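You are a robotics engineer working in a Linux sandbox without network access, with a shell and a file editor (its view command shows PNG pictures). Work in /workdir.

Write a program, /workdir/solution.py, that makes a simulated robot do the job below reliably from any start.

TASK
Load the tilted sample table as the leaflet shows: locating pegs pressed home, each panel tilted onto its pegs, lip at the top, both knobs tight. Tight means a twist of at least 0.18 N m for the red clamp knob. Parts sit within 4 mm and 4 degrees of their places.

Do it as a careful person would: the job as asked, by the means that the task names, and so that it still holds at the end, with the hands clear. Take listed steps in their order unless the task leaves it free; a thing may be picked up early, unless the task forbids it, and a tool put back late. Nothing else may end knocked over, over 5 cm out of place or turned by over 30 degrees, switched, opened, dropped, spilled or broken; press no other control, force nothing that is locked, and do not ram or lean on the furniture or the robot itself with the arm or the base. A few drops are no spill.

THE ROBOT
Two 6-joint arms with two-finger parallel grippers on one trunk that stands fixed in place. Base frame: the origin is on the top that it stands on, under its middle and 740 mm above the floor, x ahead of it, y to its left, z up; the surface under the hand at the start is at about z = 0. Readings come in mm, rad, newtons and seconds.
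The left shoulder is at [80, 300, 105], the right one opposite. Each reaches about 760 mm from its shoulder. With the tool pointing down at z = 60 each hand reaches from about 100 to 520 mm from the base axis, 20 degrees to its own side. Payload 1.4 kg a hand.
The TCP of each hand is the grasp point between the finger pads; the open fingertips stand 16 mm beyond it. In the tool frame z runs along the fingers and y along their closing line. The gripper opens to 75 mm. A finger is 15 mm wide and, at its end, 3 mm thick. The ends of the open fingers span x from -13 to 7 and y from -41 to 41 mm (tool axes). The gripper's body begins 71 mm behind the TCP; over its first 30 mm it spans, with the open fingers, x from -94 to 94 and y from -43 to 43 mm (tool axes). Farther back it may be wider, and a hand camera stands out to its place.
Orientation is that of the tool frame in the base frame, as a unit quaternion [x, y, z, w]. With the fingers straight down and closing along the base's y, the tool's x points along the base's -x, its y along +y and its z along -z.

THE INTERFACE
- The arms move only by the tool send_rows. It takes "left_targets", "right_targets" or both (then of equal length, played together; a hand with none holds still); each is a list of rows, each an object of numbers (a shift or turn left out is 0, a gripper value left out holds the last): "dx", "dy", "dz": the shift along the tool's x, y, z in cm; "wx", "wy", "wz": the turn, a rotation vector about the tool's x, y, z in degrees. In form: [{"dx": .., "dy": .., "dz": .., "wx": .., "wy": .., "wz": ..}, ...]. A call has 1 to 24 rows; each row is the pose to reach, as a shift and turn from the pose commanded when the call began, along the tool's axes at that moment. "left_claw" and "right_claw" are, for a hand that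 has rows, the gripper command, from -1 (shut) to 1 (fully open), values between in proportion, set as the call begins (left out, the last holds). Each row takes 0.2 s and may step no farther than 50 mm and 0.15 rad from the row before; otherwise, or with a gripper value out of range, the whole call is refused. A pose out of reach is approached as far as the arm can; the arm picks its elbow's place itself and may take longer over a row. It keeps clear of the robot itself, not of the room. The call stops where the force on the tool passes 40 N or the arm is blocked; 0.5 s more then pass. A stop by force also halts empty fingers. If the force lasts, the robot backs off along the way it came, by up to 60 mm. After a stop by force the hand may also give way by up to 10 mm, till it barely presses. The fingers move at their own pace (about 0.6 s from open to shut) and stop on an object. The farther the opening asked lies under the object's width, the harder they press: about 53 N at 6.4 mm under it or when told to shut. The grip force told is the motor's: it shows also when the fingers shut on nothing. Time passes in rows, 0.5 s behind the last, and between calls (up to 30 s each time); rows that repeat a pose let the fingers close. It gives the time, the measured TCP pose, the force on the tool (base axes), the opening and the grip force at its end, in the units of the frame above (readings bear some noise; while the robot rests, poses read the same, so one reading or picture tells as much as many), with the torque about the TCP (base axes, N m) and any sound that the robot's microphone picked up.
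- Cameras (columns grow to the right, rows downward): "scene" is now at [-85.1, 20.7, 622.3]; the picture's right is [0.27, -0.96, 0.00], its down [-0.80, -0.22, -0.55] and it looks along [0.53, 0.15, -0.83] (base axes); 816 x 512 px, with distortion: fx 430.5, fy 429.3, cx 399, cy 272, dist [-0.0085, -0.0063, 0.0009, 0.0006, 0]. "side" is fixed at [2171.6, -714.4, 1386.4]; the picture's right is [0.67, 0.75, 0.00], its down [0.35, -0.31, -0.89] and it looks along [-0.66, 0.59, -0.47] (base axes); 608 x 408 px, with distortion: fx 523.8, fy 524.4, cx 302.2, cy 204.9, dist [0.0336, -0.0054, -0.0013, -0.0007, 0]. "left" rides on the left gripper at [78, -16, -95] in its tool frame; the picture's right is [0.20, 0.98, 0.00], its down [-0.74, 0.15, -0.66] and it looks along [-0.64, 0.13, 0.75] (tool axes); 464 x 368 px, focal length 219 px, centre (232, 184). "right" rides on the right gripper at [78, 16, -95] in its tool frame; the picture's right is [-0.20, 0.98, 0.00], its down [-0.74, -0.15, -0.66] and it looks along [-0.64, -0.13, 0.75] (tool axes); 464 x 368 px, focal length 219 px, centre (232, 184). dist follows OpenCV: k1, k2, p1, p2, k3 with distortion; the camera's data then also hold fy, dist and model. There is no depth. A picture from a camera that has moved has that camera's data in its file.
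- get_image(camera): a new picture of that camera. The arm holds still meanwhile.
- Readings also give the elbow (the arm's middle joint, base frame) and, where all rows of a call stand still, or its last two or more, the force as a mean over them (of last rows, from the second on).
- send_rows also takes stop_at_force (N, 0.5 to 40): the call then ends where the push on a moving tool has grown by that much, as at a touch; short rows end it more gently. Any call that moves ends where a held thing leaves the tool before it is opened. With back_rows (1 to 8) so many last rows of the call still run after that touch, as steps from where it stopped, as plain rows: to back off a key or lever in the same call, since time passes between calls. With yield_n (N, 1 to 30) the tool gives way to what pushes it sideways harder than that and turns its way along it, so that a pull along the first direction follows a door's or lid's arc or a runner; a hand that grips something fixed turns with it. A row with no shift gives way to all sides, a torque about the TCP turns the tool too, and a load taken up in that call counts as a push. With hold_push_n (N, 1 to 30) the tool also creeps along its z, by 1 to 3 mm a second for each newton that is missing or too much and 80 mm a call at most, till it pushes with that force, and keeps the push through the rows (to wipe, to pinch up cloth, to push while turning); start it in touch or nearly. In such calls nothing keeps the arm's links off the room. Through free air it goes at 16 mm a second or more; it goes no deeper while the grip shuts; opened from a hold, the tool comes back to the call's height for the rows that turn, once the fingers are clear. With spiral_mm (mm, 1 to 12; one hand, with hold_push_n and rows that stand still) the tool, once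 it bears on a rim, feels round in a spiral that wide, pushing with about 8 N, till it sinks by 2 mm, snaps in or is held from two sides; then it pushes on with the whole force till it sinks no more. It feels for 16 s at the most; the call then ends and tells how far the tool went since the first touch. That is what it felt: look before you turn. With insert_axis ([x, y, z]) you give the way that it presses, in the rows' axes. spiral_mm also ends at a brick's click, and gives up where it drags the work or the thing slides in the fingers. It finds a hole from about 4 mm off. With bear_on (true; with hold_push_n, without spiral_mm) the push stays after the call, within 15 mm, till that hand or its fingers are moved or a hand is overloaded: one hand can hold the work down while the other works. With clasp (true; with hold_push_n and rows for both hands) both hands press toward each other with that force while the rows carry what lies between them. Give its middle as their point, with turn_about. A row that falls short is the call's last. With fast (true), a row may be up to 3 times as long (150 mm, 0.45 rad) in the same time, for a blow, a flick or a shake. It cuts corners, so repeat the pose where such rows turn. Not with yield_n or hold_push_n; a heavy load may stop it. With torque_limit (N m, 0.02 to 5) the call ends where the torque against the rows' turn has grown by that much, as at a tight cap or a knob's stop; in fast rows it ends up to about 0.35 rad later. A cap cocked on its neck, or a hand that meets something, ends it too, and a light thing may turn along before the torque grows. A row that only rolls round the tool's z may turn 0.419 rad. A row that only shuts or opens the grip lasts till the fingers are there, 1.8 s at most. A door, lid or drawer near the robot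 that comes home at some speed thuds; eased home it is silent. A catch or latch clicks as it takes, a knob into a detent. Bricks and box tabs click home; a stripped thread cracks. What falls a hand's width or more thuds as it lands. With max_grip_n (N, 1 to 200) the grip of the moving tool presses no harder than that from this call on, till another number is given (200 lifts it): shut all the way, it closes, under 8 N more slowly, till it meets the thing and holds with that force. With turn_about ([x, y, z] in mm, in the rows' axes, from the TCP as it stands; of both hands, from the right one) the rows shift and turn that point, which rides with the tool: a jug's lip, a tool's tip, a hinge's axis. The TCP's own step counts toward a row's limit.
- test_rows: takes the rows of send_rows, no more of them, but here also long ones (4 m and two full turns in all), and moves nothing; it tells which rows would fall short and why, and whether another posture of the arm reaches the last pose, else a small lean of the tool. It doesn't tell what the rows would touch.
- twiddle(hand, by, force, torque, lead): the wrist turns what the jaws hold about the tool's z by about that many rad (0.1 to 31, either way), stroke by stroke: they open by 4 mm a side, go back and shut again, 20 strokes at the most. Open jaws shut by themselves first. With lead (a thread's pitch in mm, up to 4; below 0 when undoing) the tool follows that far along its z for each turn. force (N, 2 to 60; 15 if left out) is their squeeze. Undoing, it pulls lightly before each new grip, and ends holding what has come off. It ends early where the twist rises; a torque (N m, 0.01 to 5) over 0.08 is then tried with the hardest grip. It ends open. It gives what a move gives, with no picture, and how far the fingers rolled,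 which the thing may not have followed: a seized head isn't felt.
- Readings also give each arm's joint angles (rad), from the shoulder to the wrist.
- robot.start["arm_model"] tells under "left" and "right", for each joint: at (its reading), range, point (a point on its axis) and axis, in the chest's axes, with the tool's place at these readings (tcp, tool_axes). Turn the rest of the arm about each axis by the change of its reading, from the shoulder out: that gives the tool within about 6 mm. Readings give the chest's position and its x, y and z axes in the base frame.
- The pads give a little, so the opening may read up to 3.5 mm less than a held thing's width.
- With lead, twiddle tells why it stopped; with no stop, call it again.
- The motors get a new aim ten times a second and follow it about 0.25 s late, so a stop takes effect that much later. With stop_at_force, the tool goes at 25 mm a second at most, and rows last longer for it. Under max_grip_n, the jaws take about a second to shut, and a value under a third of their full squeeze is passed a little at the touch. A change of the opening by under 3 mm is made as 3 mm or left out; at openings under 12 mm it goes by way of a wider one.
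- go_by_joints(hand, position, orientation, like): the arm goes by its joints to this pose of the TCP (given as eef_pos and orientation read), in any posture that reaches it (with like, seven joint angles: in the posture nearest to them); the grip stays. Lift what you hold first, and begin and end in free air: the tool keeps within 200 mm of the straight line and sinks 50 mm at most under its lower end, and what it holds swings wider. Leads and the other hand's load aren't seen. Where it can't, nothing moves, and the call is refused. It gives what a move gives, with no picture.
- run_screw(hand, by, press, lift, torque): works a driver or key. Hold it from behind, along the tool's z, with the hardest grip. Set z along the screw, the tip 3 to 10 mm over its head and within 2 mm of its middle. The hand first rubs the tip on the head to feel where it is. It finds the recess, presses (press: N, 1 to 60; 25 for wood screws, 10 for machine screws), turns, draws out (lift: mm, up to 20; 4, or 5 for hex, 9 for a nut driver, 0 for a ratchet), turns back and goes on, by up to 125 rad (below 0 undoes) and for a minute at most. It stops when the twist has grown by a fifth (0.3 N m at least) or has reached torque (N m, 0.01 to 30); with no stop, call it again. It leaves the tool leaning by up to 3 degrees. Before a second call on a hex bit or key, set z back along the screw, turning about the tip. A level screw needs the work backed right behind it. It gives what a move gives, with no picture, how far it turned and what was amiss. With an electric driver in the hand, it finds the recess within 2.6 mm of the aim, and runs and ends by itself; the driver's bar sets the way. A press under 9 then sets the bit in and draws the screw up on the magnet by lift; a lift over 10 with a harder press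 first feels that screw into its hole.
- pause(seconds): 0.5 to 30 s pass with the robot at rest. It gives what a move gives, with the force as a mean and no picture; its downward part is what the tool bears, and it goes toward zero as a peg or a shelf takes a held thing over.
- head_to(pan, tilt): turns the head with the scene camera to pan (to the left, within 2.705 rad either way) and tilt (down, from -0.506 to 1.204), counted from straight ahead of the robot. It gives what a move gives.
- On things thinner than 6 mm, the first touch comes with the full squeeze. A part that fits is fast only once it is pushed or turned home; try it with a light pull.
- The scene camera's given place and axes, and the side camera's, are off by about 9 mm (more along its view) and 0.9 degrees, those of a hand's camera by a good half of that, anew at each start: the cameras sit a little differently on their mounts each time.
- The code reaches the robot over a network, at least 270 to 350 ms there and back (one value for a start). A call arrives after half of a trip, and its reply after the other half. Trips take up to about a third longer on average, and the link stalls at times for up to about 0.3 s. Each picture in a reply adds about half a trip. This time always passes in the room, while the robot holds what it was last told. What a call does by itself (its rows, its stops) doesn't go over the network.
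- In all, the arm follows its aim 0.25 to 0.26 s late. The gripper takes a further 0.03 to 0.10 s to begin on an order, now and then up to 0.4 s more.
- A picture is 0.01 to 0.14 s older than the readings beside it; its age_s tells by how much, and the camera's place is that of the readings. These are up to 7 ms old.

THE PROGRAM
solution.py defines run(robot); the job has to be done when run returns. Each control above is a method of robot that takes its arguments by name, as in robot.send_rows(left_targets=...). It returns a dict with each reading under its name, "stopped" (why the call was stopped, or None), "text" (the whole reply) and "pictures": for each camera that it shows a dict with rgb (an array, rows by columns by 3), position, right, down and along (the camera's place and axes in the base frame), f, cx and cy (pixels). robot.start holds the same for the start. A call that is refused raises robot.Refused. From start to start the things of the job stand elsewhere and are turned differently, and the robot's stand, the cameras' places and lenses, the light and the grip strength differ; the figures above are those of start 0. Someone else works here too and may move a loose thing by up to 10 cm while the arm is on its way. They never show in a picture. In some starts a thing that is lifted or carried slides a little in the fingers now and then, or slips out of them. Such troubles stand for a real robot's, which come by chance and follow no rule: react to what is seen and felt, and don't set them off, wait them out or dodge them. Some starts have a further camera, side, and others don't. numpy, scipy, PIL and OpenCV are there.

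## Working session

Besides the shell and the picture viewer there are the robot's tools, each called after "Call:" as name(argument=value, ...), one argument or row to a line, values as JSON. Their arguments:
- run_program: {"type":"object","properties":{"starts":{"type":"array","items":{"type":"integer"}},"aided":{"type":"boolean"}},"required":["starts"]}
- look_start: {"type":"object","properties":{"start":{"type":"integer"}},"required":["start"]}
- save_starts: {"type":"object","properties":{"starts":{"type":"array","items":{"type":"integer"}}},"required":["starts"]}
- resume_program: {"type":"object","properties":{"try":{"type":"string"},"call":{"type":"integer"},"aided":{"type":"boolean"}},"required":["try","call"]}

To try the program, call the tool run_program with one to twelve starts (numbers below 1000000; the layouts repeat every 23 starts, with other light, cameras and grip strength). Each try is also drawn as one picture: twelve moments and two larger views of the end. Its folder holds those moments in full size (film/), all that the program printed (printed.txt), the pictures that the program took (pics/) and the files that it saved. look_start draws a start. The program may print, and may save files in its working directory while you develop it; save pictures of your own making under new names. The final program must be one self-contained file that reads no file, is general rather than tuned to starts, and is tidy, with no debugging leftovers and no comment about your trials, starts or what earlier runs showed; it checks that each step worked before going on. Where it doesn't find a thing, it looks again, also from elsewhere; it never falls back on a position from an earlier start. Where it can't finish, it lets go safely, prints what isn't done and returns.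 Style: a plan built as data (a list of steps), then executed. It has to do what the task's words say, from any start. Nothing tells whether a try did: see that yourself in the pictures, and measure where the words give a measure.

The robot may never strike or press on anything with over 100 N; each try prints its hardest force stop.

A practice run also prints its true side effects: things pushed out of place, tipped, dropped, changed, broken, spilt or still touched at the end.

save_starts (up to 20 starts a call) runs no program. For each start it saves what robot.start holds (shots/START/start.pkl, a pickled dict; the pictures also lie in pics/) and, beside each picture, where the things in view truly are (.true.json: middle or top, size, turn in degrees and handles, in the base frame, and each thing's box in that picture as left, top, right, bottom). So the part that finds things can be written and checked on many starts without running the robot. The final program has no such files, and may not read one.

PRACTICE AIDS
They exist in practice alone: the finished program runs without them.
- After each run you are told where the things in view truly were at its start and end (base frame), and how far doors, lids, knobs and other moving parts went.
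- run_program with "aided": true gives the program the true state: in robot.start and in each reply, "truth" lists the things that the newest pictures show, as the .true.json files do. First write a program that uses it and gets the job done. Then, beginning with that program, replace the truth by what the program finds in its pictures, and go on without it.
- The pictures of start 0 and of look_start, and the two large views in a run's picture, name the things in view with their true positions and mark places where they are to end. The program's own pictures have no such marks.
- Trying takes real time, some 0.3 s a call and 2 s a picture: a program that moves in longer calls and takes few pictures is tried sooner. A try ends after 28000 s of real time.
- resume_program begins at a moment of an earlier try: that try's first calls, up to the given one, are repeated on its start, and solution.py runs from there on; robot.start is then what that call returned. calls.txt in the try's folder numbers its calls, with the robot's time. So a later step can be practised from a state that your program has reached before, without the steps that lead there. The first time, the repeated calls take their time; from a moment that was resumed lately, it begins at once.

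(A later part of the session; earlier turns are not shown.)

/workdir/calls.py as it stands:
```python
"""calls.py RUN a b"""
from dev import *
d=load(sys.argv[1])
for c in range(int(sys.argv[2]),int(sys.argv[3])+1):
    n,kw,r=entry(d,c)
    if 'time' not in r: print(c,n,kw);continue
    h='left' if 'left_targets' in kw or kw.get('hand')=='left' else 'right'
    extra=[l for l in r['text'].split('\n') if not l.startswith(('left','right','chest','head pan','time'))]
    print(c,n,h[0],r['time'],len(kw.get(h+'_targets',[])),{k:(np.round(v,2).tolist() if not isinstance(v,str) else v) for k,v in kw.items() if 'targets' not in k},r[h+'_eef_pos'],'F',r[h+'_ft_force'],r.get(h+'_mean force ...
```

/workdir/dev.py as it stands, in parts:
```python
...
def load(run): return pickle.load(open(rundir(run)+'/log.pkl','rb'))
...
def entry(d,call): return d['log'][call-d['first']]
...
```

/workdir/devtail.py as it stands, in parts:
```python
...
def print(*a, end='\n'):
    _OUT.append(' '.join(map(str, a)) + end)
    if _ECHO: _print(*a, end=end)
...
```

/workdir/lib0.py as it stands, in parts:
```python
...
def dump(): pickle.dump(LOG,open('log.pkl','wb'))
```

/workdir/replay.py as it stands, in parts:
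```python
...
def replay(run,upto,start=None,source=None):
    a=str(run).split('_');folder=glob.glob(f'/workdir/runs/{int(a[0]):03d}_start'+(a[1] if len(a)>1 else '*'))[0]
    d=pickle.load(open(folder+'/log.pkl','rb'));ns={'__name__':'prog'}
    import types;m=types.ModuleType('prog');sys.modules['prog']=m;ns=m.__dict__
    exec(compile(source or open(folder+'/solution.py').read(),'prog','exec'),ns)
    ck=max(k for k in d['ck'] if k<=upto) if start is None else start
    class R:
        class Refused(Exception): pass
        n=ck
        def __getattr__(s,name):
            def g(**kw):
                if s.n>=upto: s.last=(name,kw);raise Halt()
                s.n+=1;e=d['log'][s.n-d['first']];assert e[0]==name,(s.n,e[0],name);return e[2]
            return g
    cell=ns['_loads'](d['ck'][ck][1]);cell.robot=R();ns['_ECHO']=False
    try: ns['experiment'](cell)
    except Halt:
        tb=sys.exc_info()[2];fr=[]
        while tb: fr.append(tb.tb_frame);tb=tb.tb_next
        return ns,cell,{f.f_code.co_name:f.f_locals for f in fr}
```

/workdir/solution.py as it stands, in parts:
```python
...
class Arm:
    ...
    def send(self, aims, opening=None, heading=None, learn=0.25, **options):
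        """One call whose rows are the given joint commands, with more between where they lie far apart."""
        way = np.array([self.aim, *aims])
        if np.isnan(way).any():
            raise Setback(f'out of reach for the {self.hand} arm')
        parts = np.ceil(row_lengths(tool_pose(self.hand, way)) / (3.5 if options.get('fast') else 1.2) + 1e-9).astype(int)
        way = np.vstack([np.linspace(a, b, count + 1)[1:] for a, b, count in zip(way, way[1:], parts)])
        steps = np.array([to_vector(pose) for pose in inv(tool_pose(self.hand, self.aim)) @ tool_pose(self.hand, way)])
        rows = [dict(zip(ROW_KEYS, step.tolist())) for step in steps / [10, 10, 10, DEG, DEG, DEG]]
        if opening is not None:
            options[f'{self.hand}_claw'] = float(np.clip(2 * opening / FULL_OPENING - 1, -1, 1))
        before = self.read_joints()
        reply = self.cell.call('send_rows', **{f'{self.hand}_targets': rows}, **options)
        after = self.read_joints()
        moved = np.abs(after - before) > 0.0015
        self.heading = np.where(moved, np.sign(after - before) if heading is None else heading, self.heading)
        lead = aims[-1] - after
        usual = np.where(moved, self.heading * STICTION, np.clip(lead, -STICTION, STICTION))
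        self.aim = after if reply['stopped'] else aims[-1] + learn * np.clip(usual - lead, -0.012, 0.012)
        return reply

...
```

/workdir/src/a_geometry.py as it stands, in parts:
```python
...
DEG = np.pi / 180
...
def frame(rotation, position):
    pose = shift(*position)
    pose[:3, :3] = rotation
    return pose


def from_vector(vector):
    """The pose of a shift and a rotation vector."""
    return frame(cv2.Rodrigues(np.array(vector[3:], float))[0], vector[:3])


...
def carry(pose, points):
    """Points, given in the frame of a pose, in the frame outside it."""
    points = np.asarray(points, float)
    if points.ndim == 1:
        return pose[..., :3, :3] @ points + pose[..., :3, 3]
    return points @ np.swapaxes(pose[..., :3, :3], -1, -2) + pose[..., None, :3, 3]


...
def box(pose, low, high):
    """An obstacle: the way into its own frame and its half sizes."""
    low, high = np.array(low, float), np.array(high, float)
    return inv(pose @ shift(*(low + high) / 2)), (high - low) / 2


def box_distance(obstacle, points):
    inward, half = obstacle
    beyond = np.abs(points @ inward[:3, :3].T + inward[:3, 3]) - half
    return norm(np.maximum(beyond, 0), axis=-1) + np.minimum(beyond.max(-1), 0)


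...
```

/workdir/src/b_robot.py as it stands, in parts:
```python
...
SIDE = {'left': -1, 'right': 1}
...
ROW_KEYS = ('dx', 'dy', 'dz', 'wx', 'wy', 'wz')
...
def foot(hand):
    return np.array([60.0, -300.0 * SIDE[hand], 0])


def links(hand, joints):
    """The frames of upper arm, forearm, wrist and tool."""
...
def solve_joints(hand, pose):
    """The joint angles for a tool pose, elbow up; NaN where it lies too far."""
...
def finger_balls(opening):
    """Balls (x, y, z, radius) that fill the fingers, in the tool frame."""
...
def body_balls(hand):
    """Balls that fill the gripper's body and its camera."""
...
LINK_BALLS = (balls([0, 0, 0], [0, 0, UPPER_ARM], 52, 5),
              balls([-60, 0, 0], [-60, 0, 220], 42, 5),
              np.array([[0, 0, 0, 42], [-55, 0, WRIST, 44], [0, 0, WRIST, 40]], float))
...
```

```bash
cd /workdir && export OMP_NUM_THREADS=1 && cat > t3.py <<'E'
from dev import *
rows=[]
for f in sorted(glob.glob('runs/04[01]_start*')):
    d=pickle.load(open(f+'/log.pkl','rb'));st=d['log'][0][2]
    rp=lambda r,h:frame(Rotation.from_quat(r[h+'_orientation']).as_matrix(),r[h+'_eef_pos'])
    cmd={h:rp(st,h) for h in SIDE}
    for k,(n,kw,r) in enumerate(d['log']):
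        if n!='send_rows': continue
        h='left' if 'left_targets' in kw else 'right'
        last=kw[h+'_targets'][-1];cmd[h]=cmd[h]@from_vector(np.array([last[x] for x in ROW_KEYS])*[10,10,10,DEG,DEG,DEG])
        if r['stopped']: cmd[h]=rp(r,h)
        rows.append((f[5:],k,h,solve_joints(h,cmd[h]),np.delete(r[h+'_joint angles'],2),np.delete(r[('left' if h=='right' else 'right')+'_joint angles'],2),norm(r[h+'_ft_force']),r[h+'_gripper_width']))
pickle.dump(rows,open('v/aims.pkl','wb'));print(len(rows))
E
python3 t3.py; cat > t4.py <<'E'
from dev import *
rows=pickle.load(open('v/aims.pkl','rb'))
def gaps(h,q,w=75):
    up,fo,wr,tool=links(h,q)
    hand=np.vstack([body_balls(h),finger_balls(w)]);hc=carry(tool,hand[:,:3])
    wc=carry(wr,LINK_BALLS[2][:,:3])
    own=np.vstack([carry(up,LINK_BALLS[0][:,:3]),foot(h)+[0,0,45]])
    g=norm(hc[:,None]-own,axis=-1)-hand[:,3:]-55
    g2=norm(wc[:,None]-own,axis=-1)-LINK_BALLS[2][:,3:]-55
    mast=box(np.eye(4), [-170, -75, 0], [10, 75, 800])
    i,j=np.unravel_index(g.argmin(),g.shape)
    return round(g.min(),1),int(i),int(j),round(g2.min(),1),round((box_distance(mast,hc)-hand[:,3]).min())
out=[]
for f,k,h,aim,read,oth,F,w in rows:
    dev_=np.abs(aim-read)
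    g=gaps(h,read,w)
    if (dev_[:3].max()>0.035 and F<9) or g[0]<22: print(f,k,h,(aim-read).round(2),round(F),'read',g,'aim',gaps(h,aim,w))
E
python3 t4.py > v/o.txt; wc -l v/o.txt; awk 'NR%3==0' v/o.txt | cut -c1-170 | head -80
```

```text
4725
425 v/o.txt
040_start1 168 right [-0.03  0.05 -0.    0.02  0.04  0.  ] 9 read (np.float64(193.9), 17, 4, np.float64(155.2), 237) aim (np.float64(192.6), 17, 4, np.float64(155.2), 252
040_start3 57 right [-0.03  0.    0.03 -0.02  0.02 -0.06] 1 read (np.float64(18.8), 20, 2, np.float64(135.3), 265) aim (np.float64(21.9), 20, 2, np.float64(132.7), 274)
040_start3 69 right [-0.01  0.01  0.04 -0.02 -0.   -0.04] 3 read (np.float64(107.7), 20, 1, np.float64(154.4), 216) aim (np.float64(97.6), 20, 1, np.float64(151.9), 214)
040_start3 72 right [-0.    0.01  0.04 -0.02  0.02 -0.02] 3 read (np.float64(106.1), 20, 1, np.float64(150.7), 215) aim (np.float64(98.1), 20, 1, np.float64(148.0), 211)
040_start3 76 right [ 0.02 -0.02  0.06 -0.01 -0.01  0.01] 4 read (np.float64(175.9), 17, 2, np.float64(144.3), 123) aim (np.float64(169.1), 17, 2, np.float64(140.5), 112)
040_start3 80 right [-0.01 -0.    0.06 -0.03  0.01 -0.01] 7 read (np.float64(182.2), 17, 2, np.float64(141.1), 154) aim (np.float64(175.6), 17, 1, np.float64(137.1), 152)
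040_start3 85 right [ 0.01 -0.04  0.04 -0.   -0.01 -0.  ] 4 read (np.float64(177.7), 17, 2, np.float64(144.3), 128) aim (np.float64(172.7), 17, 2, np.float64(141.8), 119)
040_start3 90 right [-0.01  0.    0.04 -0.01  0.   -0.04] 2 read (np.float64(68.2), 20, 1, np.float64(146.6), 298) aim (np.float64(66.9), 20, 1, np.float64(144.0), 296)
040_start3 95 right [ 0.   -0.01  0.06 -0.02 -0.03 -0.01] 5 read (np.float64(205.6), 17, 3, np.float64(155.2), 150) aim (np.float64(202.9), 17, 2, np.float64(154.2), 140)
040_start3 100 right [ 0.01 -0.03  0.06 -0.02 -0.03 -0.01] 2 read (np.float64(207.6), 17, 3, np.float64(155.2), 159) aim (np.float64(205.2), 17, 3, np.float64(154.6), 149
040_start3 104 right [-0.03 -0.01  0.03  0.    0.   -0.06] 3 read (np.float64(14.4), 10, 0, np.float64(65.5), 87) aim (np.float64(3.8), 10, 0, np.float64(57.8), 86)
040_start3 107 right [-0.03 -0.02  0.01  0.03  0.01 -0.05] 3 read (np.float64(15.4), 10, 0, np.float64(71.5), 89) aim (np.float64(5.6), 10, 0, np.float64(67.0), 89)
040_start3 146 right [ 0.02 -0.04  0.04  0.02 -0.02  0.01] 4 read (np.float64(97.4), 17, 0, np.float64(79.6), 44) aim (np.float64(85.2), 17, 0, np.float64(71.4), 36)
040_start3 149 right [ 0.02 -0.04  0.04  0.02 -0.01  0.02] 2 read (np.float64(100.7), 17, 0, np.float64(75.0), 51) aim (np.float64(89.2), 17, 0, np.float64(67.4), 42)
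040_start3 153 right [ 0.04 -0.05  0.01  0.05  0.    0.03] 3 read (np.float64(92.6), 17, 0, np.float64(82.3), 38) aim (np.float64(87.3), 5, 0, np.float64(81.2), 33)
040_start3 158 right [ 0.01 -0.02  0.09 -0.05 -0.03 -0.01] 4 read (np.float64(201.8), 20, 4, np.float64(155.2), 136) aim (np.float64(205.2), 17, 4, np.float64(155.2), 126
040_start3 162 right [ 0.02 -0.02  0.08 -0.03 -0.   -0.01] 1 read (np.float64(204.7), 17, 4, np.float64(155.2), 145) aim (np.float64(206.5), 17, 4, np.float64(155.2), 132
040_start3 177 right [ 0.04 -0.05  0.03  0.04 -0.01  0.02] 4 read (np.float64(94.2), 5, 0, np.float64(89.2), 36) aim (np.float64(81.0), 5, 0, np.float64(80.6), 33)
040_start3 181 right [ 0.03 -0.06  0.03  0.03 -0.02  0.01] 2 read (np.float64(98.2), 17, 0, np.float64(77.8), 46) aim (np.float64(86.9), 17, 0, np.float64(70.9), 37)
040_start3 184 right [ 0.02 -0.05  0.04  0.04 -0.01  0.03] 4 read (np.float64(102.9), 17, 0, np.float64(74.8), 52) aim (np.float64(90.7), 17, 0, np.float64(67.6), 44)
040_start3 193 right [ 0.01 -0.04  0.14 -0.07 -0.03 -0.01] 8 read (np.float64(189.0), 17, 4, np.float64(155.2), 194) aim (np.float64(193.7), 17, 4, np.float64(155.2), 185
040_start3 197 right [ 0.01 -0.05  0.12 -0.06 -0.03 -0.01] 4 read (np.float64(191.9), 17, 4, np.float64(155.2), 200) aim (np.float64(195.9), 17, 4, np.float64(155.2), 192
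040_start3 228 right [-0.01  0.01  0.04  0.01 -0.01 -0.04] 2 read (np.float64(148.8), 1, 1, np.float64(146.6), 202) aim (np.float64(139.1), 6, 0, np.float64(141.4), 192)
040_start3 276 right [ 0.01 -0.    0.06 -0.02 -0.   -0.01] 4 read (np.float64(201.4), 17, 4, np.float64(155.2), 491) aim (np.float64(202.9), 17, 4, np.float64(155.2), 487
040_start3 279 right [ 0.01 -0.    0.07 -0.02  0.   -0.02] 2 read (np.float64(203.7), 17, 4, np.float64(155.2), 499) aim (np.float64(205.2), 17, 4, np.float64(155.2), 494
040_start3 282 right [ 0.   -0.03  0.07 -0.04  0.   -0.02] 8 read (np.float64(194.5), 17, 4, np.float64(155.2), 480) aim (np.float64(196.7), 17, 4, np.float64(155.2), 474
040_start3 287 right [ 0.   -0.06  0.07 -0.03 -0.02  0.01] 5 read (np.float64(182.3), 20, 4, np.float64(155.2), 201) aim (np.float64(187.3), 20, 4, np.float64(155.2), 195
040_start3 290 right [ 0.   -0.03  0.08 -0.04 -0.02 -0.  ] 3 read (np.float64(198.3), 20, 4, np.float64(155.2), 216) aim (np.float64(204.0), 20, 4, np.float64(155.2), 211
040_start3 293 right [ 0.   -0.02  0.08 -0.04 -0.02 -0.  ] 4 read (np.float64(203.8), 20, 4, np.float64(155.2), 224) aim (np.float64(209.8), 20, 4, np.float64(155.2), 220
040_start3 297 right [ 0.01 -0.03  0.09 -0.03 -0.02  0.01] 6 read (np.float64(186.1), 20, 4, np.float64(155.2), 267) aim (np.float64(191.1), 20, 4, np.float64(155.2), 261
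040_start3 330 right [-0.    0.01  0.04 -0.01  0.01 -0.03] 6 read (np.float64(176.9), 17, 4, np.float64(155.2), 342) aim (np.float64(177.9), 17, 4, np.float64(155.2), 338
040_start3 334 right [-0.01  0.01  0.05 -0.02 -0.   -0.03] 3 read (np.float64(189.3), 17, 3, np.float64(155.2), 343) aim (np.float64(187.6), 17, 3, np.float64(155.2), 336
040_start3 338 right [ 0.02 -0.01  0.06 -0.02 -0.01 -0.01] 1 read (np.float64(173.9), 17, 2, np.float64(155.2), 116) aim (np.float64(166.2), 5, 1, np.float64(152.0), 106)
040_start3 341 right [ 0.   -0.04  0.04  0.   -0.02 -0.02] 3 read (np.float64(172.1), 17, 3, np.float64(155.2), 119) aim (np.float64(164.8), 14, 1, np.float64(155.2), 111
040_start3 574 right [ 0.   -0.02  0.07 -0.03 -0.03 -0.01] 1 read (np.float64(152.6), 20, 3, np.float64(155.2), 217) aim (np.float64(153.2), 20, 3, np.float64(155.2), 212
040_start3 580 right [ 0.   -0.03  0.06 -0.02 -0.03 -0.01] 2 read (np.float64(191.6), 20, 3, np.float64(155.2), 211) aim (np.float64(190.1), 20, 3, np.float64(155.2), 203
040_start3 585 right [ 0.01 -0.02  0.07 -0.02 -0.03 -0.01] 2 read (np.float64(177.5), 20, 3, np.float64(155.2), 202) aim (np.float64(176.9), 20, 3, np.float64(155.2), 195
040_start3 588 right [ 0.   -0.02  0.07 -0.03 -0.03 -0.01] 2 read (np.float64(183.9), 20, 3, np.float64(155.2), 214) aim (np.float64(184.2), 20, 3, np.float64(155.2), 207
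040_start3 591 right [ 0.02 -0.05  0.07 -0.01 -0.02  0.  ] 5 read (np.float64(181.1), 20, 4, np.float64(155.2), 198) aim (np.float64(183.9), 20, 4, np.float64(155.2), 187
040_start3 595 right [ 0.02 -0.04  0.07 -0.01 -0.02 -0.  ] 7 read (np.float64(182.1), 20, 4, np.float64(155.2), 199) aim (np.float64(184.9), 20, 4, np.float64(155.2), 188
040_start3 599 right [ 0.02 -0.04  0.06 -0.01 -0.02  0.  ] 2 read (np.float64(182.9), 20, 4, np.float64(155.2), 200) aim (np.float64(185.2), 20, 4, np.float64(155.2), 188
040_start3 603 right [ 0.02 -0.04  0.06 -0.01 -0.01  0.  ] 3 read (np.float64(183.2), 20, 4, np.float64(155.2), 200) aim (np.float64(185.5), 20, 4, np.float64(155.2), 189
040_start3 606 right [ 0.02 -0.04  0.07 -0.03 -0.01 -0.01] 2 read (np.float64(182.1), 20, 4, np.float64(155.2), 200) aim (np.float64(185.7), 20, 4, np.float64(155.2), 189
040_start3 609 right [ 0.   -0.04  0.07 -0.02 -0.03  0.  ] 6 read (np.float64(207.2), 17, 4, np.float64(155.2), 228) aim (np.float64(208.5), 17, 4, np.float64(155.2), 217
040_start3 613 right [ 0.   -0.04  0.06 -0.02 -0.03 -0.  ] 7 read (np.float64(207.5), 17, 4, np.float64(155.2), 228) aim (np.float64(208.6), 17, 4, np.float64(155.2), 217
040_start3 617 right [ 0.   -0.04  0.06 -0.02 -0.03 -0.01] 7 read (np.float64(207.6), 17, 4, np.float64(155.2), 229) aim (np.float64(208.5), 17, 4, np.float64(155.2), 217
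040_start3 620 right [ 0.   -0.04  0.06 -0.02 -0.03  0.  ] 2 read (np.float64(207.7), 17, 4, np.float64(155.2), 229) aim (np.float64(208.6), 17, 4, np.float64(155.2), 218
040_start3 623 right [ 0.02 -0.04  0.07 -0.02 -0.02 -0.01] 7 read (np.float64(182.6), 20, 4, np.float64(155.2), 201) aim (np.float64(186.2), 20, 4, np.float64(155.2), 190
040_start3 626 right [ 0.02 -0.04  0.07 -0.02 -0.01 -0.01] 1 read (np.float64(183.1), 20, 4, np.float64(155.2), 202) aim (np.float64(186.4), 20, 4, np.float64(155.2), 190
040_start3 630 right [ 0.02 -0.04  0.07 -0.02 -0.01 -0.  ] 1 read (np.float64(183.9), 20, 4, np.float64(155.2), 202) aim (np.float64(186.6), 20, 4, np.float64(155.2), 191
040_start3 635 right [ 0.02 -0.04  0.06 -0.02 -0.02 -0.  ] 7 read (np.float64(183.7), 20, 4, np.float64(155.2), 203) aim (np.float64(186.6), 20, 4, np.float64(155.2), 191
040_start3 639 right [ 0.02 -0.04  0.07 -0.02 -0.02 -0.  ] 3 read (np.float64(183.8), 20, 4, np.float64(155.2), 203) aim (np.float64(186.8), 20, 4, np.float64(155.2), 191
040_start3 643 right [ 0.02 -0.04  0.06 -0.01 -0.02 -0.  ] 4 read (np.float64(184.2), 20, 4, np.float64(155.2), 203) aim (np.float64(187.0), 20, 4, np.float64(155.2), 192
040_start3 647 right [ 0.02 -0.04  0.07 -0.02 -0.01 -0.  ] 2 read (np.float64(184.1), 20, 4, np.float64(155.2), 203) aim (np.float64(187.1), 20, 4, np.float64(155.2), 192
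040_start3 650 right [ 0.02 -0.02  0.08 -0.02 -0.01 -0.01] 4 read (np.float64(167.5), 20, 3, np.float64(155.2), 232) aim (np.float64(166.6), 20, 3, np.float64(155.2), 223
040_start3 654 right [ 0.   -0.05  0.07 -0.03 -0.03  0.01] 7 read (np.float64(199.4), 20, 3, np.float64(155.2), 214) aim (np.float64(201.3), 20, 3, np.float64(155.2), 206
041_start1 99 right [-0.03  0.04  0.    0.    0.04  0.  ] 8 read (np.float64(216.8), 17, 4, np.float64(155.2), 207) aim (np.float64(216.6), 17, 4, np.float64(155.2), 221)
041_start1 130 right [-0.03  0.04  0.01 -0.    0.04  0.01] 9 read (np.float64(207.4), 17, 4, np.float64(155.2), 223) aim (np.float64(207.4), 17, 4, np.float64(155.2), 236
041_start1 169 right [-0.03  0.04  0.01 -0.    0.04  0.  ] 8 read (np.float64(207.4), 17, 4, np.float64(155.2), 225) aim (np.float64(207.4), 17, 4, np.float64(155.2), 238
041_start1 186 right [ 0.04  0.07  0.1  -0.17  0.01 -0.04] 2 read (np.float64(10.4), 10, 0, np.float64(77.5), 144) aim (np.float64(11.1), 10, 0, np.float64(68.5), 141)
041_start1 189 right [ 0.04  0.07  0.1  -0.15  0.02 -0.04] 1 read (np.float64(9.4), 10, 0, np.float64(76.7), 143) aim (np.float64(8.3), 10, 0, np.float64(67.9), 140)
041_start1 192 right [ 0.04  0.08  0.09 -0.16  0.02 -0.04] 2 read (np.float64(3.4), 10, 0, np.float64(66.2), 141) aim (np.float64(12.3), 10, 0, np.float64(54.9), 138)
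041_start1 195 right [ 0.05  0.04  0.09 -0.14  0.01 -0.03] 3 read (np.float64(16.6), 35, 0, np.float64(94.7), 145) aim (np.float64(16.8), 40, 0, np.float64(84.6), 142)
041_start1 200 right [ 0.06  0.05  0.11 -0.15  0.02 -0.02] 3 read (np.float64(1.1), 35, 0, np.float64(92.9), 144) aim (np.float64(0.7), 40, 0, np.float64(80.8), 141)
041_start1 205 right [ 0.04  0.08  0.11 -0.16  0.01 -0.05] 3 read (np.float64(10.5), 10, 0, np.float64(77.3), 142) aim (np.float64(10.6), 10, 0, np.float64(67.5), 138)
041_start1 208 right [ 0.03  0.09  0.1  -0.15  0.01 -0.06] 2 read (np.float64(9.6), 10, 0, np.float64(76.7), 140) aim (np.float64(8.3), 10, 0, np.float64(67.1), 136)
041_start1 211 right [ 0.03  0.1   0.09 -0.16  0.01 -0.06] 1 read (np.float64(3.6), 10, 0, np.float64(65.5), 139) aim (np.float64(13.2), 2, 0, np.float64(53.6), 135)
041_start1 214 right [ 0.03  0.06  0.09 -0.13  0.01 -0.06] 2 read (np.float64(17.5), 35, 0, np.float64(93.6), 141) aim (np.float64(15.6), 40, 0, np.float64(83.2), 139)
041_start1 219 right [ 0.04  0.07  0.1  -0.15  0.   -0.06] 3 read (np.float64(-1.5), 35, 0, np.float64(89.6), 137) aim (np.float64(-0.7), 40, 0, np.float64(78.8), 136)
041_start1 224 right [ 0.01  0.1   0.12 -0.19  0.02 -0.09] 3 read (np.float64(11.1), 10, 0, np.float64(77.5), 140) aim (np.float64(10.6), 10, 0, np.float64(65.8), 138)
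041_start1 227 right [ 0.01  0.1   0.11 -0.19  0.03 -0.09] 2 read (np.float64(8.2), 10, 0, np.float64(76.4), 140) aim (np.float64(8.9), 10, 0, np.float64(67.1), 140)
041_start1 230 right [ 0.02  0.13  0.12 -0.21  0.03 -0.08] 2 read (np.float64(3.2), 10, 0, np.float64(67.3), 138) aim (np.float64(13.4), 2, 0, np.float64(52.9), 137)
041_start1 233 right [ 0.03  0.06  0.13 -0.17  0.02 -0.08] 2 read (np.float64(18.3), 35, 0, np.float64(96.7), 142) aim (np.float64(14.2), 10, 0, np.float64(81.4), 140)
041_start11 21 left [ 0.01 -0.    0.01 -0.01 -0.   -0.  ] 6 read (np.float64(20.7), 20, 2, np.float64(119.5), 109) aim (np.float64(20.8), 20, 2, np.float64(119.3), 107)
041_start11 260 right [ 0.    0.   -0.   -0.01  0.    0.  ] 1 read (np.float64(18.8), 20, 0, np.float64(116.3), 292) aim (np.float64(19.5), 20, 0, np.float64(116.9), 292)
041_start11 273 right [ 0.    0.01  0.01 -0.01  0.01  0.  ] 3 read (np.float64(17.2), 7, 0, np.float64(64.7), 313) aim (np.float64(18.1), 7, 0, np.float64(64.4), 313)
041_start11 276 right [ 0.   -0.   -0.02  0.    0.01 -0.01] 3 read (np.float64(16.6), 7, 0, np.float64(69.8), 311) aim (np.float64(20.2), 7, 0, np.float64(72.7), 314)
041_start11 401 left [-0.03  0.05 -0.09  0.1  -0.05  0.04] 3 read (np.float64(205.4), 17, 2, np.float64(148.5), 220) aim (np.float64(209.8), 17, 3, np.float64(154.2), 233
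041_start11 411 left [ 0.11  0.07 -0.1   0.08  0.12  0.06] 4 read (np.float64(80.4), 20, 1, np.float64(155.2), 276) aim (np.float64(82.5), 20, 2, np.float64(155.2), 274)
041_start11 423 left [-0.02  0.01 -0.07  0.07 -0.07  0.01] 2 read (np.float64(190.9), 17, 3, np.float64(155.2), 108) aim (np.float64(190.5), 17, 3, np.float64(155.2), 115
```

```bash
cd /workdir && export OMP_NUM_THREADS=1 && cat > t3.py <<'E'
from dev import *
rows=[]
for f in sorted(glob.glob('runs/04[01]_start*')):
    d=pickle.load(open(f+'/log.pkl','rb'));prev=d['log'][0][2]
    rp=lambda r,h:frame(Rotation.from_quat(r[h+'_orientation']).as_matrix(),r[h+'_eef_pos'])
    for k,(n,kw,r) in enumerate(d['log']):
        if n!='send_rows': continue
        h='left' if 'left_targets' in kw else 'right'
        way=[rp(prev,h)@from_vector(np.array([last[x] for x in ROW_KEYS])*[10,10,10,DEG,DEG,DEG]) for last in kw[h+'_targets']]
        extra=[l for l in r['text'].split('\n') if not l.startswith(('left','right','chest','head pan','time'))]
        rows.append((f[5:],k,h,solve_joints(h,np.array(way)),np.delete(r[h+'_joint angles'],2),np.delete(r[('left' if h=='right' else 'right')+'_joint angles'],2),norm(r[h+'_ft_force']),r[h+'_gripper_width'],norm(prev[h+'_ft_force']),extra,r['time']-prev['time']))
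        prev=r
pickle.dump(rows,open('v/aims.pkl','wb'));print(len(rows))
E
python3 t3.py; cat > t4.py <<'E'
from dev import *
rows=pickle.load(open('v/aims.pkl','rb'))
def gaps(h,q,w=75):
    up,fo,wr,tool=links(h,q)
    hand=np.vstack([body_balls(h),finger_balls(w)]);hc=carry(tool,hand[:,:3])
    own=np.vstack([carry(up,LINK_BALLS[0][:,:3]),foot(h)+[0,0,45]])
    g=norm(hc[:,None]-own,axis=-1)-hand[:,3:]-55
    mast=box(np.eye(4), [-170, -75, 0], [10, 75, 800])
    i,j=np.unravel_index(g.argmin(),g.shape)
    return round(g.min()),int(i),int(j),round((box_distance(mast,hc)-hand[:,3]).min())
if __name__=='__main__':
  for f,k,h,aim,read,oth,F,w,F0,extra,dt in rows:
    dv=aim[-1]-read
    g=gaps(h,read,w)
    bad=np.nanmax(np.abs(dv))>0.055 and max(F,F0)<11
    if bad or g[0]<20: print('*' if bad else ' ',f[4:],k,h[0],dv.round(2),'q',read.round(1),'read',g,'way',min(gaps(h,a,w) for a in aim if not np.isnan(a).any())[0],extra or '')
E
python3 t4.py > v/o.txt; wc -l v/o.txt; grep -c '^\*' v/o.txt; grep '^\*' v/o.txt | cut -c1-190 | head -70
```

```text
4725
139 v/o.txt
63
* start1 160 r [ 0.03 -0.08  0.02 -0.03 -0.03 -0.  ] q [1.2 0.8 0.9 1.1 2.3 1.7] read (192, 17, 4, 221) way 194 
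* start1 163 r [ 0.04 -0.07 -0.02 -0.01 -0.02 -0.  ] q [1.2 0.8 0.9 1.1 2.3 1.7] read (192, 17, 4, 221) way 193 
* start1 166 r [ 0.03 -0.06 -0.01 -0.01 -0.03 -0.  ] q [1.2 0.8 0.9 1.1 2.3 1.7] read (192, 17, 4, 221) way 193 
* start1 169 r [ 0.03 -0.08  0.02 -0.02 -0.02  0.  ] q [1.2 0.8 0.9 1.1 2.3 1.7] read (192, 17, 4, 221) way 194 
* start1 172 r [ 0.04 -0.08  0.03 -0.03 -0.03 -0.01] q [1.2 0.8 0.9 1.1 2.3 1.7] read (191, 17, 4, 223) way 193 
* start1 175 r [ 0.04 -0.07  0.02 -0.02 -0.03 -0.  ] q [1.2 0.8 0.9 1.1 2.3 1.7] read (192, 17, 4, 223) way 194 
* start1 178 r [ 0.04 -0.08  0.01 -0.02 -0.03  0.  ] q [1.2 0.8 0.9 1.1 2.3 1.7] read (192, 17, 4, 221) way 193 
* start1 182 r [-0.01 -0.01 -0.01 -0.   -0.09 -0.01] q [0.5 0.3 1.1 1.  2.1 1. ] read (194, 17, 4, 342) way 194 
* start2 199 l [ 0.02 -0.02 -0.03  0.06  0.    0.  ] q [ 0.7 -0.4  2.4  0.3  2.1  0.1] read (91, 20, 0, 204) way 89 
* start2 344 l [-0.01 -0.02 -0.03  0.06 -0.   -0.01] q [-0.  -0.6  2.5  0.3  1.6 -0. ] read (56, 20, 0, 273) way 52 
* start2 551 l [ 0.01 -0.03  0.08  0.01  0.1  -0.37] q [ 0.5 -0.2  2.1  0.3  1.9 -0.8] read (177, 20, 1, 270) way 148 ['stopped in row 11 (left hand): the held thing left the tool; the comma
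* start2 556 l [ 0.01  0.02  0.    0.01  0.02 -0.06] q [ 0.4 -0.2  2.1  0.4  1.9 -0.2] read (150, 20, 0, 293) way 147 
* start2 670 l [ 0.01 -0.04  0.1   0.02  0.07 -0.46] q [ 0.9  0.1  1.8  0.4  2.1 -0.8] read (197, 20, 2, 245) way 180 ['stopped in row 11 (left hand): the held thing left the tool; the comma
* start3 127 l [ 0.    0.01 -0.    0.02  0.06  0.01] q [ 0.9 -0.2  2.3  0.5  2.2  1.3] read (166, 17, 1, 162) way 165 
* start3 236 l [ 0.   -0.01 -0.04  0.06 -0.01 -0.  ] q [ 0.2 -0.7  2.6  0.5  1.7  0.4] read (37, 20, 0, 196) way 34 
* start3 555 l [-0.   -0.02  0.05  0.03  0.09 -0.25] q [ 0.7 -0.2  2.2  0.4  2.  -0.9] read (156, 20, 1, 218) way 121 ['stopped in row 12 (left hand): the held thing left the tool; the comma
* start3 561 l [ 0.01  0.02  0.01  0.02  0.02 -0.07] q [ 0.6 -0.2  2.1  0.5  2.  -0.1] read (124, 20, 0, 245) way 118 
* start3 578 r [ 0.05 -0.04 -0.05  0.08  0.03  0.01] q [1.  0.4 1.3 0.9 2.2 0.3] read (192, 20, 3, 209) way 182 
* start1 2 l [0.05 0.   0.   0.02 0.06 0.04] q [ 1.  -0.9  1.8  1.4  1.9  0.6] read (83, 20, 2, 139) way 84 
* start1 125 r [ 0.03 -0.07 -0.01 -0.01 -0.03 -0.  ] q [1.1 0.6 1.3 0.8 2.3 1.5] read (205, 17, 4, 212) way 206 
* start1 128 r [ 0.03 -0.06 -0.01  0.   -0.03 -0.  ] q [1.1 0.6 1.3 0.8 2.3 1.4] read (205, 17, 4, 213) way 205 
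* start1 131 r [ 0.03 -0.07 -0.    0.   -0.03  0.  ] q [1.1 0.6 1.3 0.8 2.3 1.4] read (205, 17, 4, 212) way 205 
* start1 146 r [ 0.03 -0.07  0.02 -0.03 -0.03 -0.  ] q [1.1 0.6 1.3 0.8 2.3 1.5] read (205, 17, 4, 212) way 207 
* start1 155 r [ 0.03 -0.06 -0.01  0.01 -0.03 -0.  ] q [1.1 0.6 1.3 0.8 2.3 1.5] read (205, 17, 4, 212) way 204 
* start1 161 r [ 0.03 -0.06 -0.01 -0.   -0.03 -0.01] q [1.1 0.6 1.3 0.8 2.3 1.5] read (205, 17, 4, 210) way 205 
* start1 164 r [ 0.03 -0.06 -0.01  0.01 -0.03 -0.  ] q [1.1 0.6 1.3 0.8 2.3 1.5] read (205, 17, 4, 211) way 205 
* start1 167 r [ 0.03 -0.06 -0.02 -0.   -0.02  0.  ] q [1.1 0.6 1.3 0.8 2.3 1.4] read (205, 17, 4, 213) way 205 
* start1 170 r [ 0.03 -0.06 -0.02 -0.   -0.03 -0.  ] q [1.1 0.5 1.3 0.9 2.3 1.5] read (201, 17, 4, 196) way 201 
* start1 176 r [ 0.03 -0.06 -0.02 -0.   -0.03 -0.01] q [1.1 0.6 1.3 0.8 2.3 1.5] read (205, 17, 4, 211) way 205 
* start1 186 r [ 0.04  0.07  0.1  -0.17  0.02 -0.05] q [ 0.1 -0.5  2.4  1.3  1.6  1.1] read (10, 10, 0, 144) way 11 
* start1 202 r [-0.03  0.02 -0.18  0.14 -0.   -0.02] q [ 0.  -0.5  2.2  1.5  1.6  1. ] read (2, 21, 0, 145) way 2 
* start1 205 r [ 0.01  0.05  0.12 -0.15 -0.01 -0.01] q [ 0.1 -0.5  2.4  1.2  1.6  1. ] read (10, 10, 0, 142) way 3 
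* start1 221 r [-0.    0.02 -0.14  0.11  0.    0.01] q [ 0.1 -0.5  2.2  1.5  1.6  1. ] read (1, 21, 0, 135) way -1 
* start1 224 r [ 0.    0.03  0.12 -0.17  0.02 -0.02] q [ 0.1 -0.5  2.4  1.3  1.6  1.1] read (11, 10, 0, 140) way 6 
* start10 126 r [ 0.03 -0.07  0.01 -0.02 -0.03 -0.  ] q [1.1 0.6 1.3 0.8 2.3 1.5] read (205, 17, 4, 217) way 206 
* start10 129 r [ 0.03 -0.06 -0.02 -0.   -0.03  0.  ] q [1.1 0.6 1.3 0.8 2.3 1.5] read (205, 17, 4, 219) way 205 
* start10 206 l [ 0.   -0.01 -0.03  0.06  0.    0.  ] q [ 0.4 -0.5  2.5  0.3  1.9 -0.1] read (59, 20, 0, 246) way 55 
* start11 49 r [ 0.01  0.05 -0.07  0.05  0.01  0.  ] q [0.9 0.4 0.7 1.5 1.5 0.7] read (127, 20, 4, 141) way 121 
* start11 118 r [ 0.06  0.01  0.01 -0.    0.04  0.01] q [-0.7 -0.6  1.8  1.2  1.6  0. ] read (78, 20, 2, 273) way 77 
* start11 237 l [ 0.01 -0.01 -0.04  0.06 -0.01  0.  ] q [ 0.7 -0.5  2.5  0.5  2.   0.2] read (39, 20, 0, 178) way 36 
* start11 243 l [ 0.01 -0.02 -0.03  0.06 -0.    0.  ] q [ 0.7 -0.5  2.5  0.5  2.   0.2] read (39, 20, 0, 178) way 36 
* start11 398 l [-0.02  0.07 -0.1   0.1  -0.04  0.03] q [ 0.7 -0.   2.   0.3  1.8  2.1] read (216, 17, 3, 269) way 209 
* start11 555 l [ 0.01 -0.03  0.07  0.03  0.09 -0.32] q [ 0.7 -0.2  2.2  0.4  2.  -0.8] read (151, 20, 1, 222) way 118 ['stopped in row 11 (left hand): the held thing left the tool; the comm
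* start11 594 r [ 0.05 -0.04 -0.04  0.07  0.03  0.01] q [1.  0.4 1.3 0.9 2.2 0.1] read (182, 20, 3, 212) way 172 
* start11 671 r [-0.01 -0.02  0.    0.   -0.02  0.06] q [1.  0.5 1.3 0.9 2.2 0.1] read (185, 20, 3, 221) way 164 
* start14 48 r [ 0.01  0.05 -0.06  0.04  0.01  0.02] q [1.2 0.3 0.8 1.4 1.8 0.6] read (135, 20, 4, 80) way 130 
* start22 211 r [ 0.02  0.04  0.12 -0.15  0.    0.02] q [-1.7 -0.5  2.4  1.2  1.6  1.2] read (27, 10, 0, 327) way 25 
* start22 229 r [-0.    0.02 -0.08  0.07 -0.   -0.  ] q [-1.7 -0.5  2.1  1.5  1.6  1.2] read (37, 21, 0, 314) way 30 
* start22 234 r [-0.01  0.01  0.09 -0.1   0.02 -0.01] q [-1.7 -0.5  2.4  1.2  1.6  1.2] read (28, 10, 0, 327) way 22 
* start22 252 r [ 0.01  0.04 -0.14  0.1   0.   -0.  ] q [-1.7 -0.5  2.1  1.5  1.6  1.2] read (36, 22, 0, 315) way 34 
* start4 2 l [ 0.05 -0.    0.    0.04  0.06  0.06] q [ 1.  -0.9  1.8  1.4  1.9  0.6] read (83, 20, 2, 140) way 71 
* start4 104 r [-0.06 -0.    0.02 -0.02 -0.01 -0.05] q [-0.  -0.7  2.1  1.5  1.8 -1. ] read (51, 64, 1, 232) way 51 
* start4 119 l [ 0.    0.08 -0.11  0.08  0.01 -0.01] q [-0.2  0.9  0.6  1.2  0.8  1.4] read (180, 17, 4, 552) way 86 
* start4 121 l [ 0.   -0.07  0.04 -0.02  0.02 -0.01] q [0.3 0.2 1.3 1.4 1.4 0.5] read (120, 20, 3, 248) way 120 
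* start5 208 l [-0.   -0.01 -0.03  0.06  0.   -0.01] q [ 0.3 -0.5  2.5  0.3  1.8 -0. ] read (59, 20, 0, 243) way 56 
* start5 445 l [ 0.01 -0.02  0.07  0.02  0.1  -0.35] q [ 0.5 -0.2  2.1  0.3  1.8 -0.8] read (176, 20, 0, 272) way 146 ['stopped in row 11 (left hand): the held thing left the tool; the comma
* start5 510 l [ 0.02 -0.06 -0.02  0.07  0.    0.02] q [ 0.8  0.1  1.8  0.5  2.1 -0.1] read (183, 20, 1, 257) way 175 
* start5 576 l [ 0.   -0.03  0.07  0.02  0.08 -0.33] q [ 0.9  0.1  1.9  0.4  2.1 -0.9] read (200, 20, 2, 242) way 181 ['stopped in row 11 (left hand): the held thing left the tool; the comma
* start7 65 r [ 0.    0.03 -0.07  0.04  0.02 -0.  ] q [-0.4  0.7  0.8  1.3  1.2  0.8] read (157, 20, 4, 503) way 153 
* start8 2 l [0.05 0.   0.   0.01 0.07 0.06] q [ 1.  -0.9  1.8  1.4  1.9  0.5] read (79, 20, 2, 140) way 73 
* start9 49 r [ 0.01  0.06 -0.08  0.05  0.02  0.02] q [0.9 0.2 0.9 1.4 1.6 0.6] read (134, 20, 4, 145) way 129 
* start9 190 l [ 0.    0.04 -0.07  0.03 -0.01  0.01] q [-0.5  0.7  0.8  1.1  1.4  1.7] read (188, 17, 4, 604) way 101 
* start9 301 l [ 0.    0.01 -0.    0.02  0.06  0.02] q [0.9 0.1 2.  0.4 2.2 1.3] read (204, 17, 2, 196) way 203 
```

```bash
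cd /workdir && export OMP_NUM_THREADS=1 && cat > t5.py <<'E'
from replay import *
import numpy as np,sys
run=sys.argv[1];a=run.split('_')
folder=glob.glob(f'/workdir/runs/{int(a[0]):03d}_start'+a[1])[0]
src=open(folder+'/solution.py').read().replace("        self.aim = after if reply['stopped']","        _RES.append((self.cell.robot.n, learn, bool(reply['stopped']), usual - lead, after))\n        self.aim = after if reply['stopped']")+'\n_RES=[]\n'
d=pickle.load(open(folder+'/log.pkl','rb'))
ns,c,fr=replay(run,len(d['log'])-3,start=min(d['ck']),source=src)
R=[r for r in ns['_RES'] if r[1] and not r[2]]
E=np.abs([r[3] for r in R]);np.set_printoptions(suppress=True,precision=1,linewidth=200)
print(run,len(R),np.percentile(E*1000,[50,90,98],axis=0))
for r in R:
    if np.abs(r[3]).max()>0.015: print(r[0],r[3]*1000,r[4])
E
(python3 t5.py 41_5 > v/o1.txt 2>&1 &) ; python3 t5.py 40_3 > v/o2.txt 2>&1; sleep 5; head -40 v/o1.txt; head -40 v/o2.txt
```

```text
40_3 214 [[ 1.5  2.8  3.2  3.1  2.8  2.8]
 [ 5.4 10.   7.7  8.9  9.9  6.5]
 [10.1 15.4 15.7 16.1 16.5 24.7]]
1 [ 9.6 -1.1 -1.5  4.9 31.6  7.6] [-0.7 -0.6  1.7  1.1  1.6  0. ]
2 [-45.1  -7.6   6.  -19.6 -47.1 -45. ] [ 1.  -0.9  1.8  1.4  1.9  0.6]
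4 [ 6.4  9.6 -7.4 11.5 16.5 12. ] [ 0.9 -0.3  1.5  1.5  1.9  0.6]
43 [ -0.8 -12.8  15.3  -5.1   0.7  -0.3] [0.8 0.6 0.7 1.5 1.5 0.5]
45 [  1.2   2.8   7.3 -17.9   3.4   1.2] [1.  0.3 1.  1.5 2.1 1.5]
51 [  8.5  21.5 -36.4  -2.4  17.1  27.4] [ 1.  -0.3  1.8  1.5  1.4 -0. ]
53 [  5.4   3.3 -41.3  -8.8   5.8  25.9] [ 0.4 -0.   1.7  1.3  1.1  0.8]
55 [ 14.8  -6.5 -11.1  -8.8  -1.7  41. ] [ 0.  -0.2  1.7  1.5  1.4  0.1]
57 [ 14.4  -7.4 -14.9  13.6 -10.6  38.1] [-0.1 -0.3  2.   1.4  1.8 -0.3]
59 [ -0.4 -15.8  10.8   7.7  -3.2  21.4] [-0.6  0.2  1.4  1.4  1.3  0.5]
61 [ -3.5   1.4 -18.6  11.9 -13.   14.4] [-0.   0.3  1.2  1.5  1.2  0.6]
268 [ -1.2  -7.5   2.2 -16.2   4.2  -3.7] [ 0.5 -0.3  2.   0.7  1.9 -1.2]
280 [  0.   16.  -11.1  13.5 -16.5   0.7] [ 0.3  0.8  1.   1.   1.4 -1.3]
281 [-1.3 21.5  1.4 17.6 -0.4 -1. ] [ 0.3  0.7  1.   1.   1.4 -1.3]
287 [  3.2   4.5   5.6 -15.8   3.1  -1.5] [ 1.1  0.4  1.2  0.7  2.3 -0.9]
298 [ -1.1   2.6  15.9 -13.    7.1  -0.3] [ 1.1  0.5  1.1  0.9  2.1 -0.8]
301 [-17.6 -16.3  14.8  -9.9 -18.9  -2.8] [-0.7 -0.6  1.8  1.2  1.6  0. ]
557 [-1.3 -2.9  2.3 16.7 15.9 -5.7] [ 0.5 -0.2  2.1  0.6  2.   0.3]
650 [ -0.7  -7.5 -20.1  -4.8  -1.7  -1.9] [ 1.   0.5  1.3  0.9  2.2 -0.1]
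```

```bash
cd /workdir && export OMP_NUM_THREADS=1 && head -40 v/o1.txt; python3 - <<'E'
from dev import *
d=load('40_3')
for k in (0,1,2,3,4):
    n,kw,r=entry(d,k)
    if 'time' in r: print(k,r['time'],r['left_joint angles'],r['right_joint angles'],len(kw.get('left_targets',[])),[l for l in r['text'].split('\n') if not l.startswith(('left_','right_','chest','head pan','time'))])
print([v['read'].round(3) for v in d['views'][:2]])
for k in (49,51): print(entry(d,k)[2]['text'])
E
```

```text
41_5 227 [[ 1.4  3.1  2.6  3.1  2.7  2.1]
 [ 4.6  7.8  7.2  8.5  8.9  6.3]
 [11.6 10.8 12.1 17.1 16.6  9.5]]
1 [-0.4 -1.1  5.5 -2.1 16.6 -2.4] [-0.7 -0.6  1.8  1.1  1.6 -0. ]
2 [11.5 -1.1 -0.3 17.5 27.  24.2] [ 1.1 -0.9  1.8  1.4  2.   0.7]
4 [-19.    2.8   0.6 -11.5 -23.4 -17.1] [ 0.7 -0.2  1.4  1.4  1.9  0.4]
10 [ 1.7 -2.2 -5.3 16.6  3.4 -5.4] [-0.2 -0.6  1.9  1.1  0.8 -0.4]
276 [-3.6  5.5 -3.  26.8 -4.5  4.3] [-0.  -0.5  2.1  0.4  1.3 -1.5]
278 [ 0.3  0.1  6.8 16.6 -4.8  4.5] [-0.  -0.5  2.1  0.4  1.3 -1.5]
292 [-12.8 -10.1   4.1  -7.  -15.7  -1.4] [-0.7 -0.6  1.7  1.1  1.5  0.1]
304 [-0.8  1.5  3.5 15.4 -5.2 -2.7] [ 1.   0.5  1.1  0.5  1.9 -1.1]
306 [ 0.3 15.2 -0.7 18.5 -4.2  3.3] [ 1.   0.5  1.2  0.4  1.9 -1.1]
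310 [ 0.1  2.8 -9.6 26.2  0.   2.2] [ 1.   0.5  1.2  0.3  1.9 -1.1]
319 [  0.3   0.3   9.1 -20.2  -1.7  -0.7] [ 0.9  0.5  1.2  0.6  1.8 -0.9]
322 [ -1.3  -7.   12.3 -16.6  -4.6   9.6] [ 0.2  0.   1.4  0.8  1.7 -0.5]
323 [-18.1 -10.4  11.6  -8.3 -18.   -0.8] [-0.7 -0.6  1.8  1.1  1.5 -0. ]
337 [ -1.3   5.  -10.6  15.9  -3.2   4.1] [ 1.   0.2  1.4  0.7  2.3 -0.9]
349 [-11.8  -8.1   8.1  -5.  -16.6  -0.4] [-0.7 -0.6  1.8  1.1  1.5  0.1]
452 [ 5.2  3.5  0.6  7.7 22.2  2.3] [ 0.4 -0.3  2.   0.6  1.9 -0.2]
0 0.0 [0.009, 0.077, 0.0, 1.71, 1.37, 1.564, 0.012] [0.009, 0.454, 0.0, 1.265, 1.449, 1.564, 0.014] 0 []
1 3.1 [0.01, 0.077, 0.0, 1.71, 1.37, 1.564, 0.012] [-0.693, -0.559, 0.0, 1.749, 1.131, 1.6, 0.007] 0 ["right joints allow a turn about the tool's z of: [2.269, -2.269]"]
2 6.4 [1.025, -0.869, 0.0, 1.799, 1.398, 1.913, 0.607] [-0.696, -0.559, 0.0, 1.751, 1.129, 1.593, 0.005] 11 ["left joints allow a turn about the tool's z of: [0.349, -0.873]"]
4 9.5 [0.929, -0.251, 0.0, 1.471, 1.459, 1.918, 0.599] [-0.696, -0.56, 0.0, 1.751, 1.129, 1.593, 0.005] 6 ["left joints allow a turn about the tool's z of: [2.967, -1.396]"]
[array([ 1.02, -0.87,  1.79,  1.4 ,  1.91,  0.62]), array([ 0.93, -0.25,  1.47,  1.46,  1.91,  0.6 ])]
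time: 108.7
left_eef_pos: [232.1, 443.0, 270.8]
left_orientation: [-0.338, 0.86, 0.124, 0.361]
left_ft_force: [0.3, 1.7, 1.2]
left_moment: [-0.06, -0.04, -0.03]
left_gripper_width: 75.0
left_finger_force: 0.1
left_joint angles: [-0.7, -0.565, 0.0, 1.768, 1.157, 1.576, 0.047]
left_elbow: [-33.2, 222.1, 328.0]
right_eef_pos: [241.1, 48.0, 291.0]
right_orientation: [-0.229, 0.933, 0.14, 0.238]
right_ft_force: [-3.9, -10.4, -10.8]
right_moment: [0.16, -0.01, 0.03]
right_gripper_width: 75.0
right_finger_force: 0.1
right_joint angles: [1.105, 0.346, 0.0, 0.756, 1.506, 1.745, 0.574]
right_elbow: [109.0, -201.9, 353.0]
right joints allow a turn about the tool's z of: [1.396, -0.349]
chest position: [-0.0, -0.2, 105.1]
chest axes: [[1.0, 0.0, 0.0], [0.0, 1.0, 0.0], [0.0, 0.0, 1.0]]
head pan, tilt: [0.106, 0.974]
time: 112.1
left_eef_pos: [232.0, 443.1, 270.8]
left_orientation: [-0.338, 0.86, 0.124, 0.36]
left_ft_force: [0.6, 0.1, 1.7]
left_moment: [-0.07, 0.0, 0.03]
left_gripper_width: 75.0
left_finger_force: 0.2
left_joint angles: [-0.7, -0.565, 0.0, 1.768, 1.157, 1.576, 0.047]
left_elbow: [-33.2, 222.1, 328.0]
right_eef_pos: [133.4, -142.4, 197.2]
right_orientation: [-0.466, 0.878, 0.108, 0.01]
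right_ft_force: [0.2, 3.2, 2.5]
right_moment: [-0.06, -0.03, -0.02]
right_gripper_width: 75.0
right_finger_force: 0.1
right_joint angles: [0.962, -0.278, 0.0, 1.77, 1.532, 1.388, -0.003]
right_elbow: [30.1, -343.0, 359.0]
right hand out of reach, approached as far as the arm can: row 9 (row 9: joint 4 at its end (1 is at the shoulder); short by 12.0 mm and 0.035 rad)
right joints allow a turn about the tool's z of: [0.524, -1.047]
chest position: [-0.0, -0.2, 105.1]
chest axes: [[1.0, 0.0, 0.0], [0.0, 1.0, 0.0], [0.0, 0.0, 1.0]]
head pan, tilt: [0.106, 0.974]
```

```bash
cd /workdir && export OMP_NUM_THREADS=1 && sed -i "s/if not l.startswith(('left','right','chest','head pan','time'))\]/if not l.startswith(('left_','right_','chest','head pan','time')) and 'joints allow' not in l]/" calls.py t3.py && python3 t3.py && python3 - <<'E'
from t4 import *
for f,k,h,aim,read,oth,F,w,F0,extra,dt in rows:
    for e in extra:
        if 'reach' in e or 'short' in e: print(f[4:],k,h[0],len(aim),read.round(2),gaps(h,read,w),w,e[e.index('can:')+4:][:150])
d=load('40_3');print([k for k in entry(d,51)[2] if 'left' not in k])
E
```

```text
4725
start3 51 r 9 [ 0.96 -0.28  1.77  1.53  1.39 -0.  ] (34, 20, 3, 90) 75.0  row 9 (row 9: joint 4 at its end (1 is at the shoulder); short by 12.0 mm and 0.035 rad)
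start1 186 r 4 [ 0.07 -0.49  2.4   1.26  1.56  1.07] (10, 10, 0, 144) 25.5  row 1 (row 1: the arm would meet the robot's body; short by 4.0 mm and 0.017 rad)
start1 202 r 6 [ 0.04 -0.48  2.17  1.52  1.57  1.04] (2, 21, 0, 145) 74.7  row 2 (row 2: joint 4 at its end (1 is at the shoulder); short by 5.0 mm and 0.0 rad)
start1 205 r 4 [ 0.09 -0.47  2.41  1.24  1.57  1.05] (10, 10, 0, 142) 25.5  row 1 (row 1: the arm would meet the robot's body; short by 15.0 mm and 0.035 rad)
start1 221 r 6 [ 0.1  -0.48  2.18  1.52  1.56  1.05] (1, 21, 0, 135) 74.7  row 3 (row 3: joint 4 at its end (1 is at the shoulder); short by 9.0 mm and 0.0 rad)
start1 224 r 4 [ 0.11 -0.46  2.4   1.25  1.56  1.07] (11, 10, 0, 140) 26.3  row 1 (row 1: the arm would meet the robot's body; short by 13.0 mm and 0.0 rad)
start11 398 l 14 [ 0.66 -0.04  1.97  0.33  1.77  2.05] (216, 17, 3, 269) 1.8  row 11 (row 11: joint 6 at its end (1 is at the shoulder); short by 3.0 mm and 0.035 rad)
start22 211 r 4 [-1.72 -0.51  2.38  1.21  1.56  1.17] (27, 10, 0, 327) 25.8  row 1 (row 1: the arm would meet the robot's body; short by 6.0 mm and 0.017 rad)
start22 229 r 6 [-1.7  -0.49  2.05  1.52  1.56  1.19] (37, 21, 0, 314) 74.8  row 4 (row 4: joint 4 at its end (1 is at the shoulder); short by 5.0 mm and 0.0 rad)
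start22 234 r 5 [-1.72 -0.5   2.38  1.22  1.55  1.18] (28, 10, 0, 327) 26.2  row 3 (row 3: the arm would meet the robot's body; short by 8.0 mm and 0.0 rad)
start22 252 r 6 [-1.7  -0.48  2.06  1.52  1.55  1.19] (36, 22, 0, 315) 75.1  row 3 (row 3: joint 4 at its end (1 is at the shoulder); short by 4.0 mm and 0.0 rad)
start9 372 l 2 [ 1.44  0.66  1.31  0.83  1.5  -0.09] (187, 20, 3, 66) 31.8  row 2 (row 2: the arm would meet the robot's body; short by 5.0 mm and 0.017 rad)
['stopped', 'text', 'time', 'right_eef_pos', 'right_orientation', 'right_ft_force', 'right_moment', 'right_gripper_width', 'right_finger_force', 'right_joint angles', 'right_elbow', 'right hand out of reach, approached as far as the arm can', "right joints allow a turn about the tool's z of", 'chest position', 'chest axes', 'head pan, tilt', 'pictures']
```

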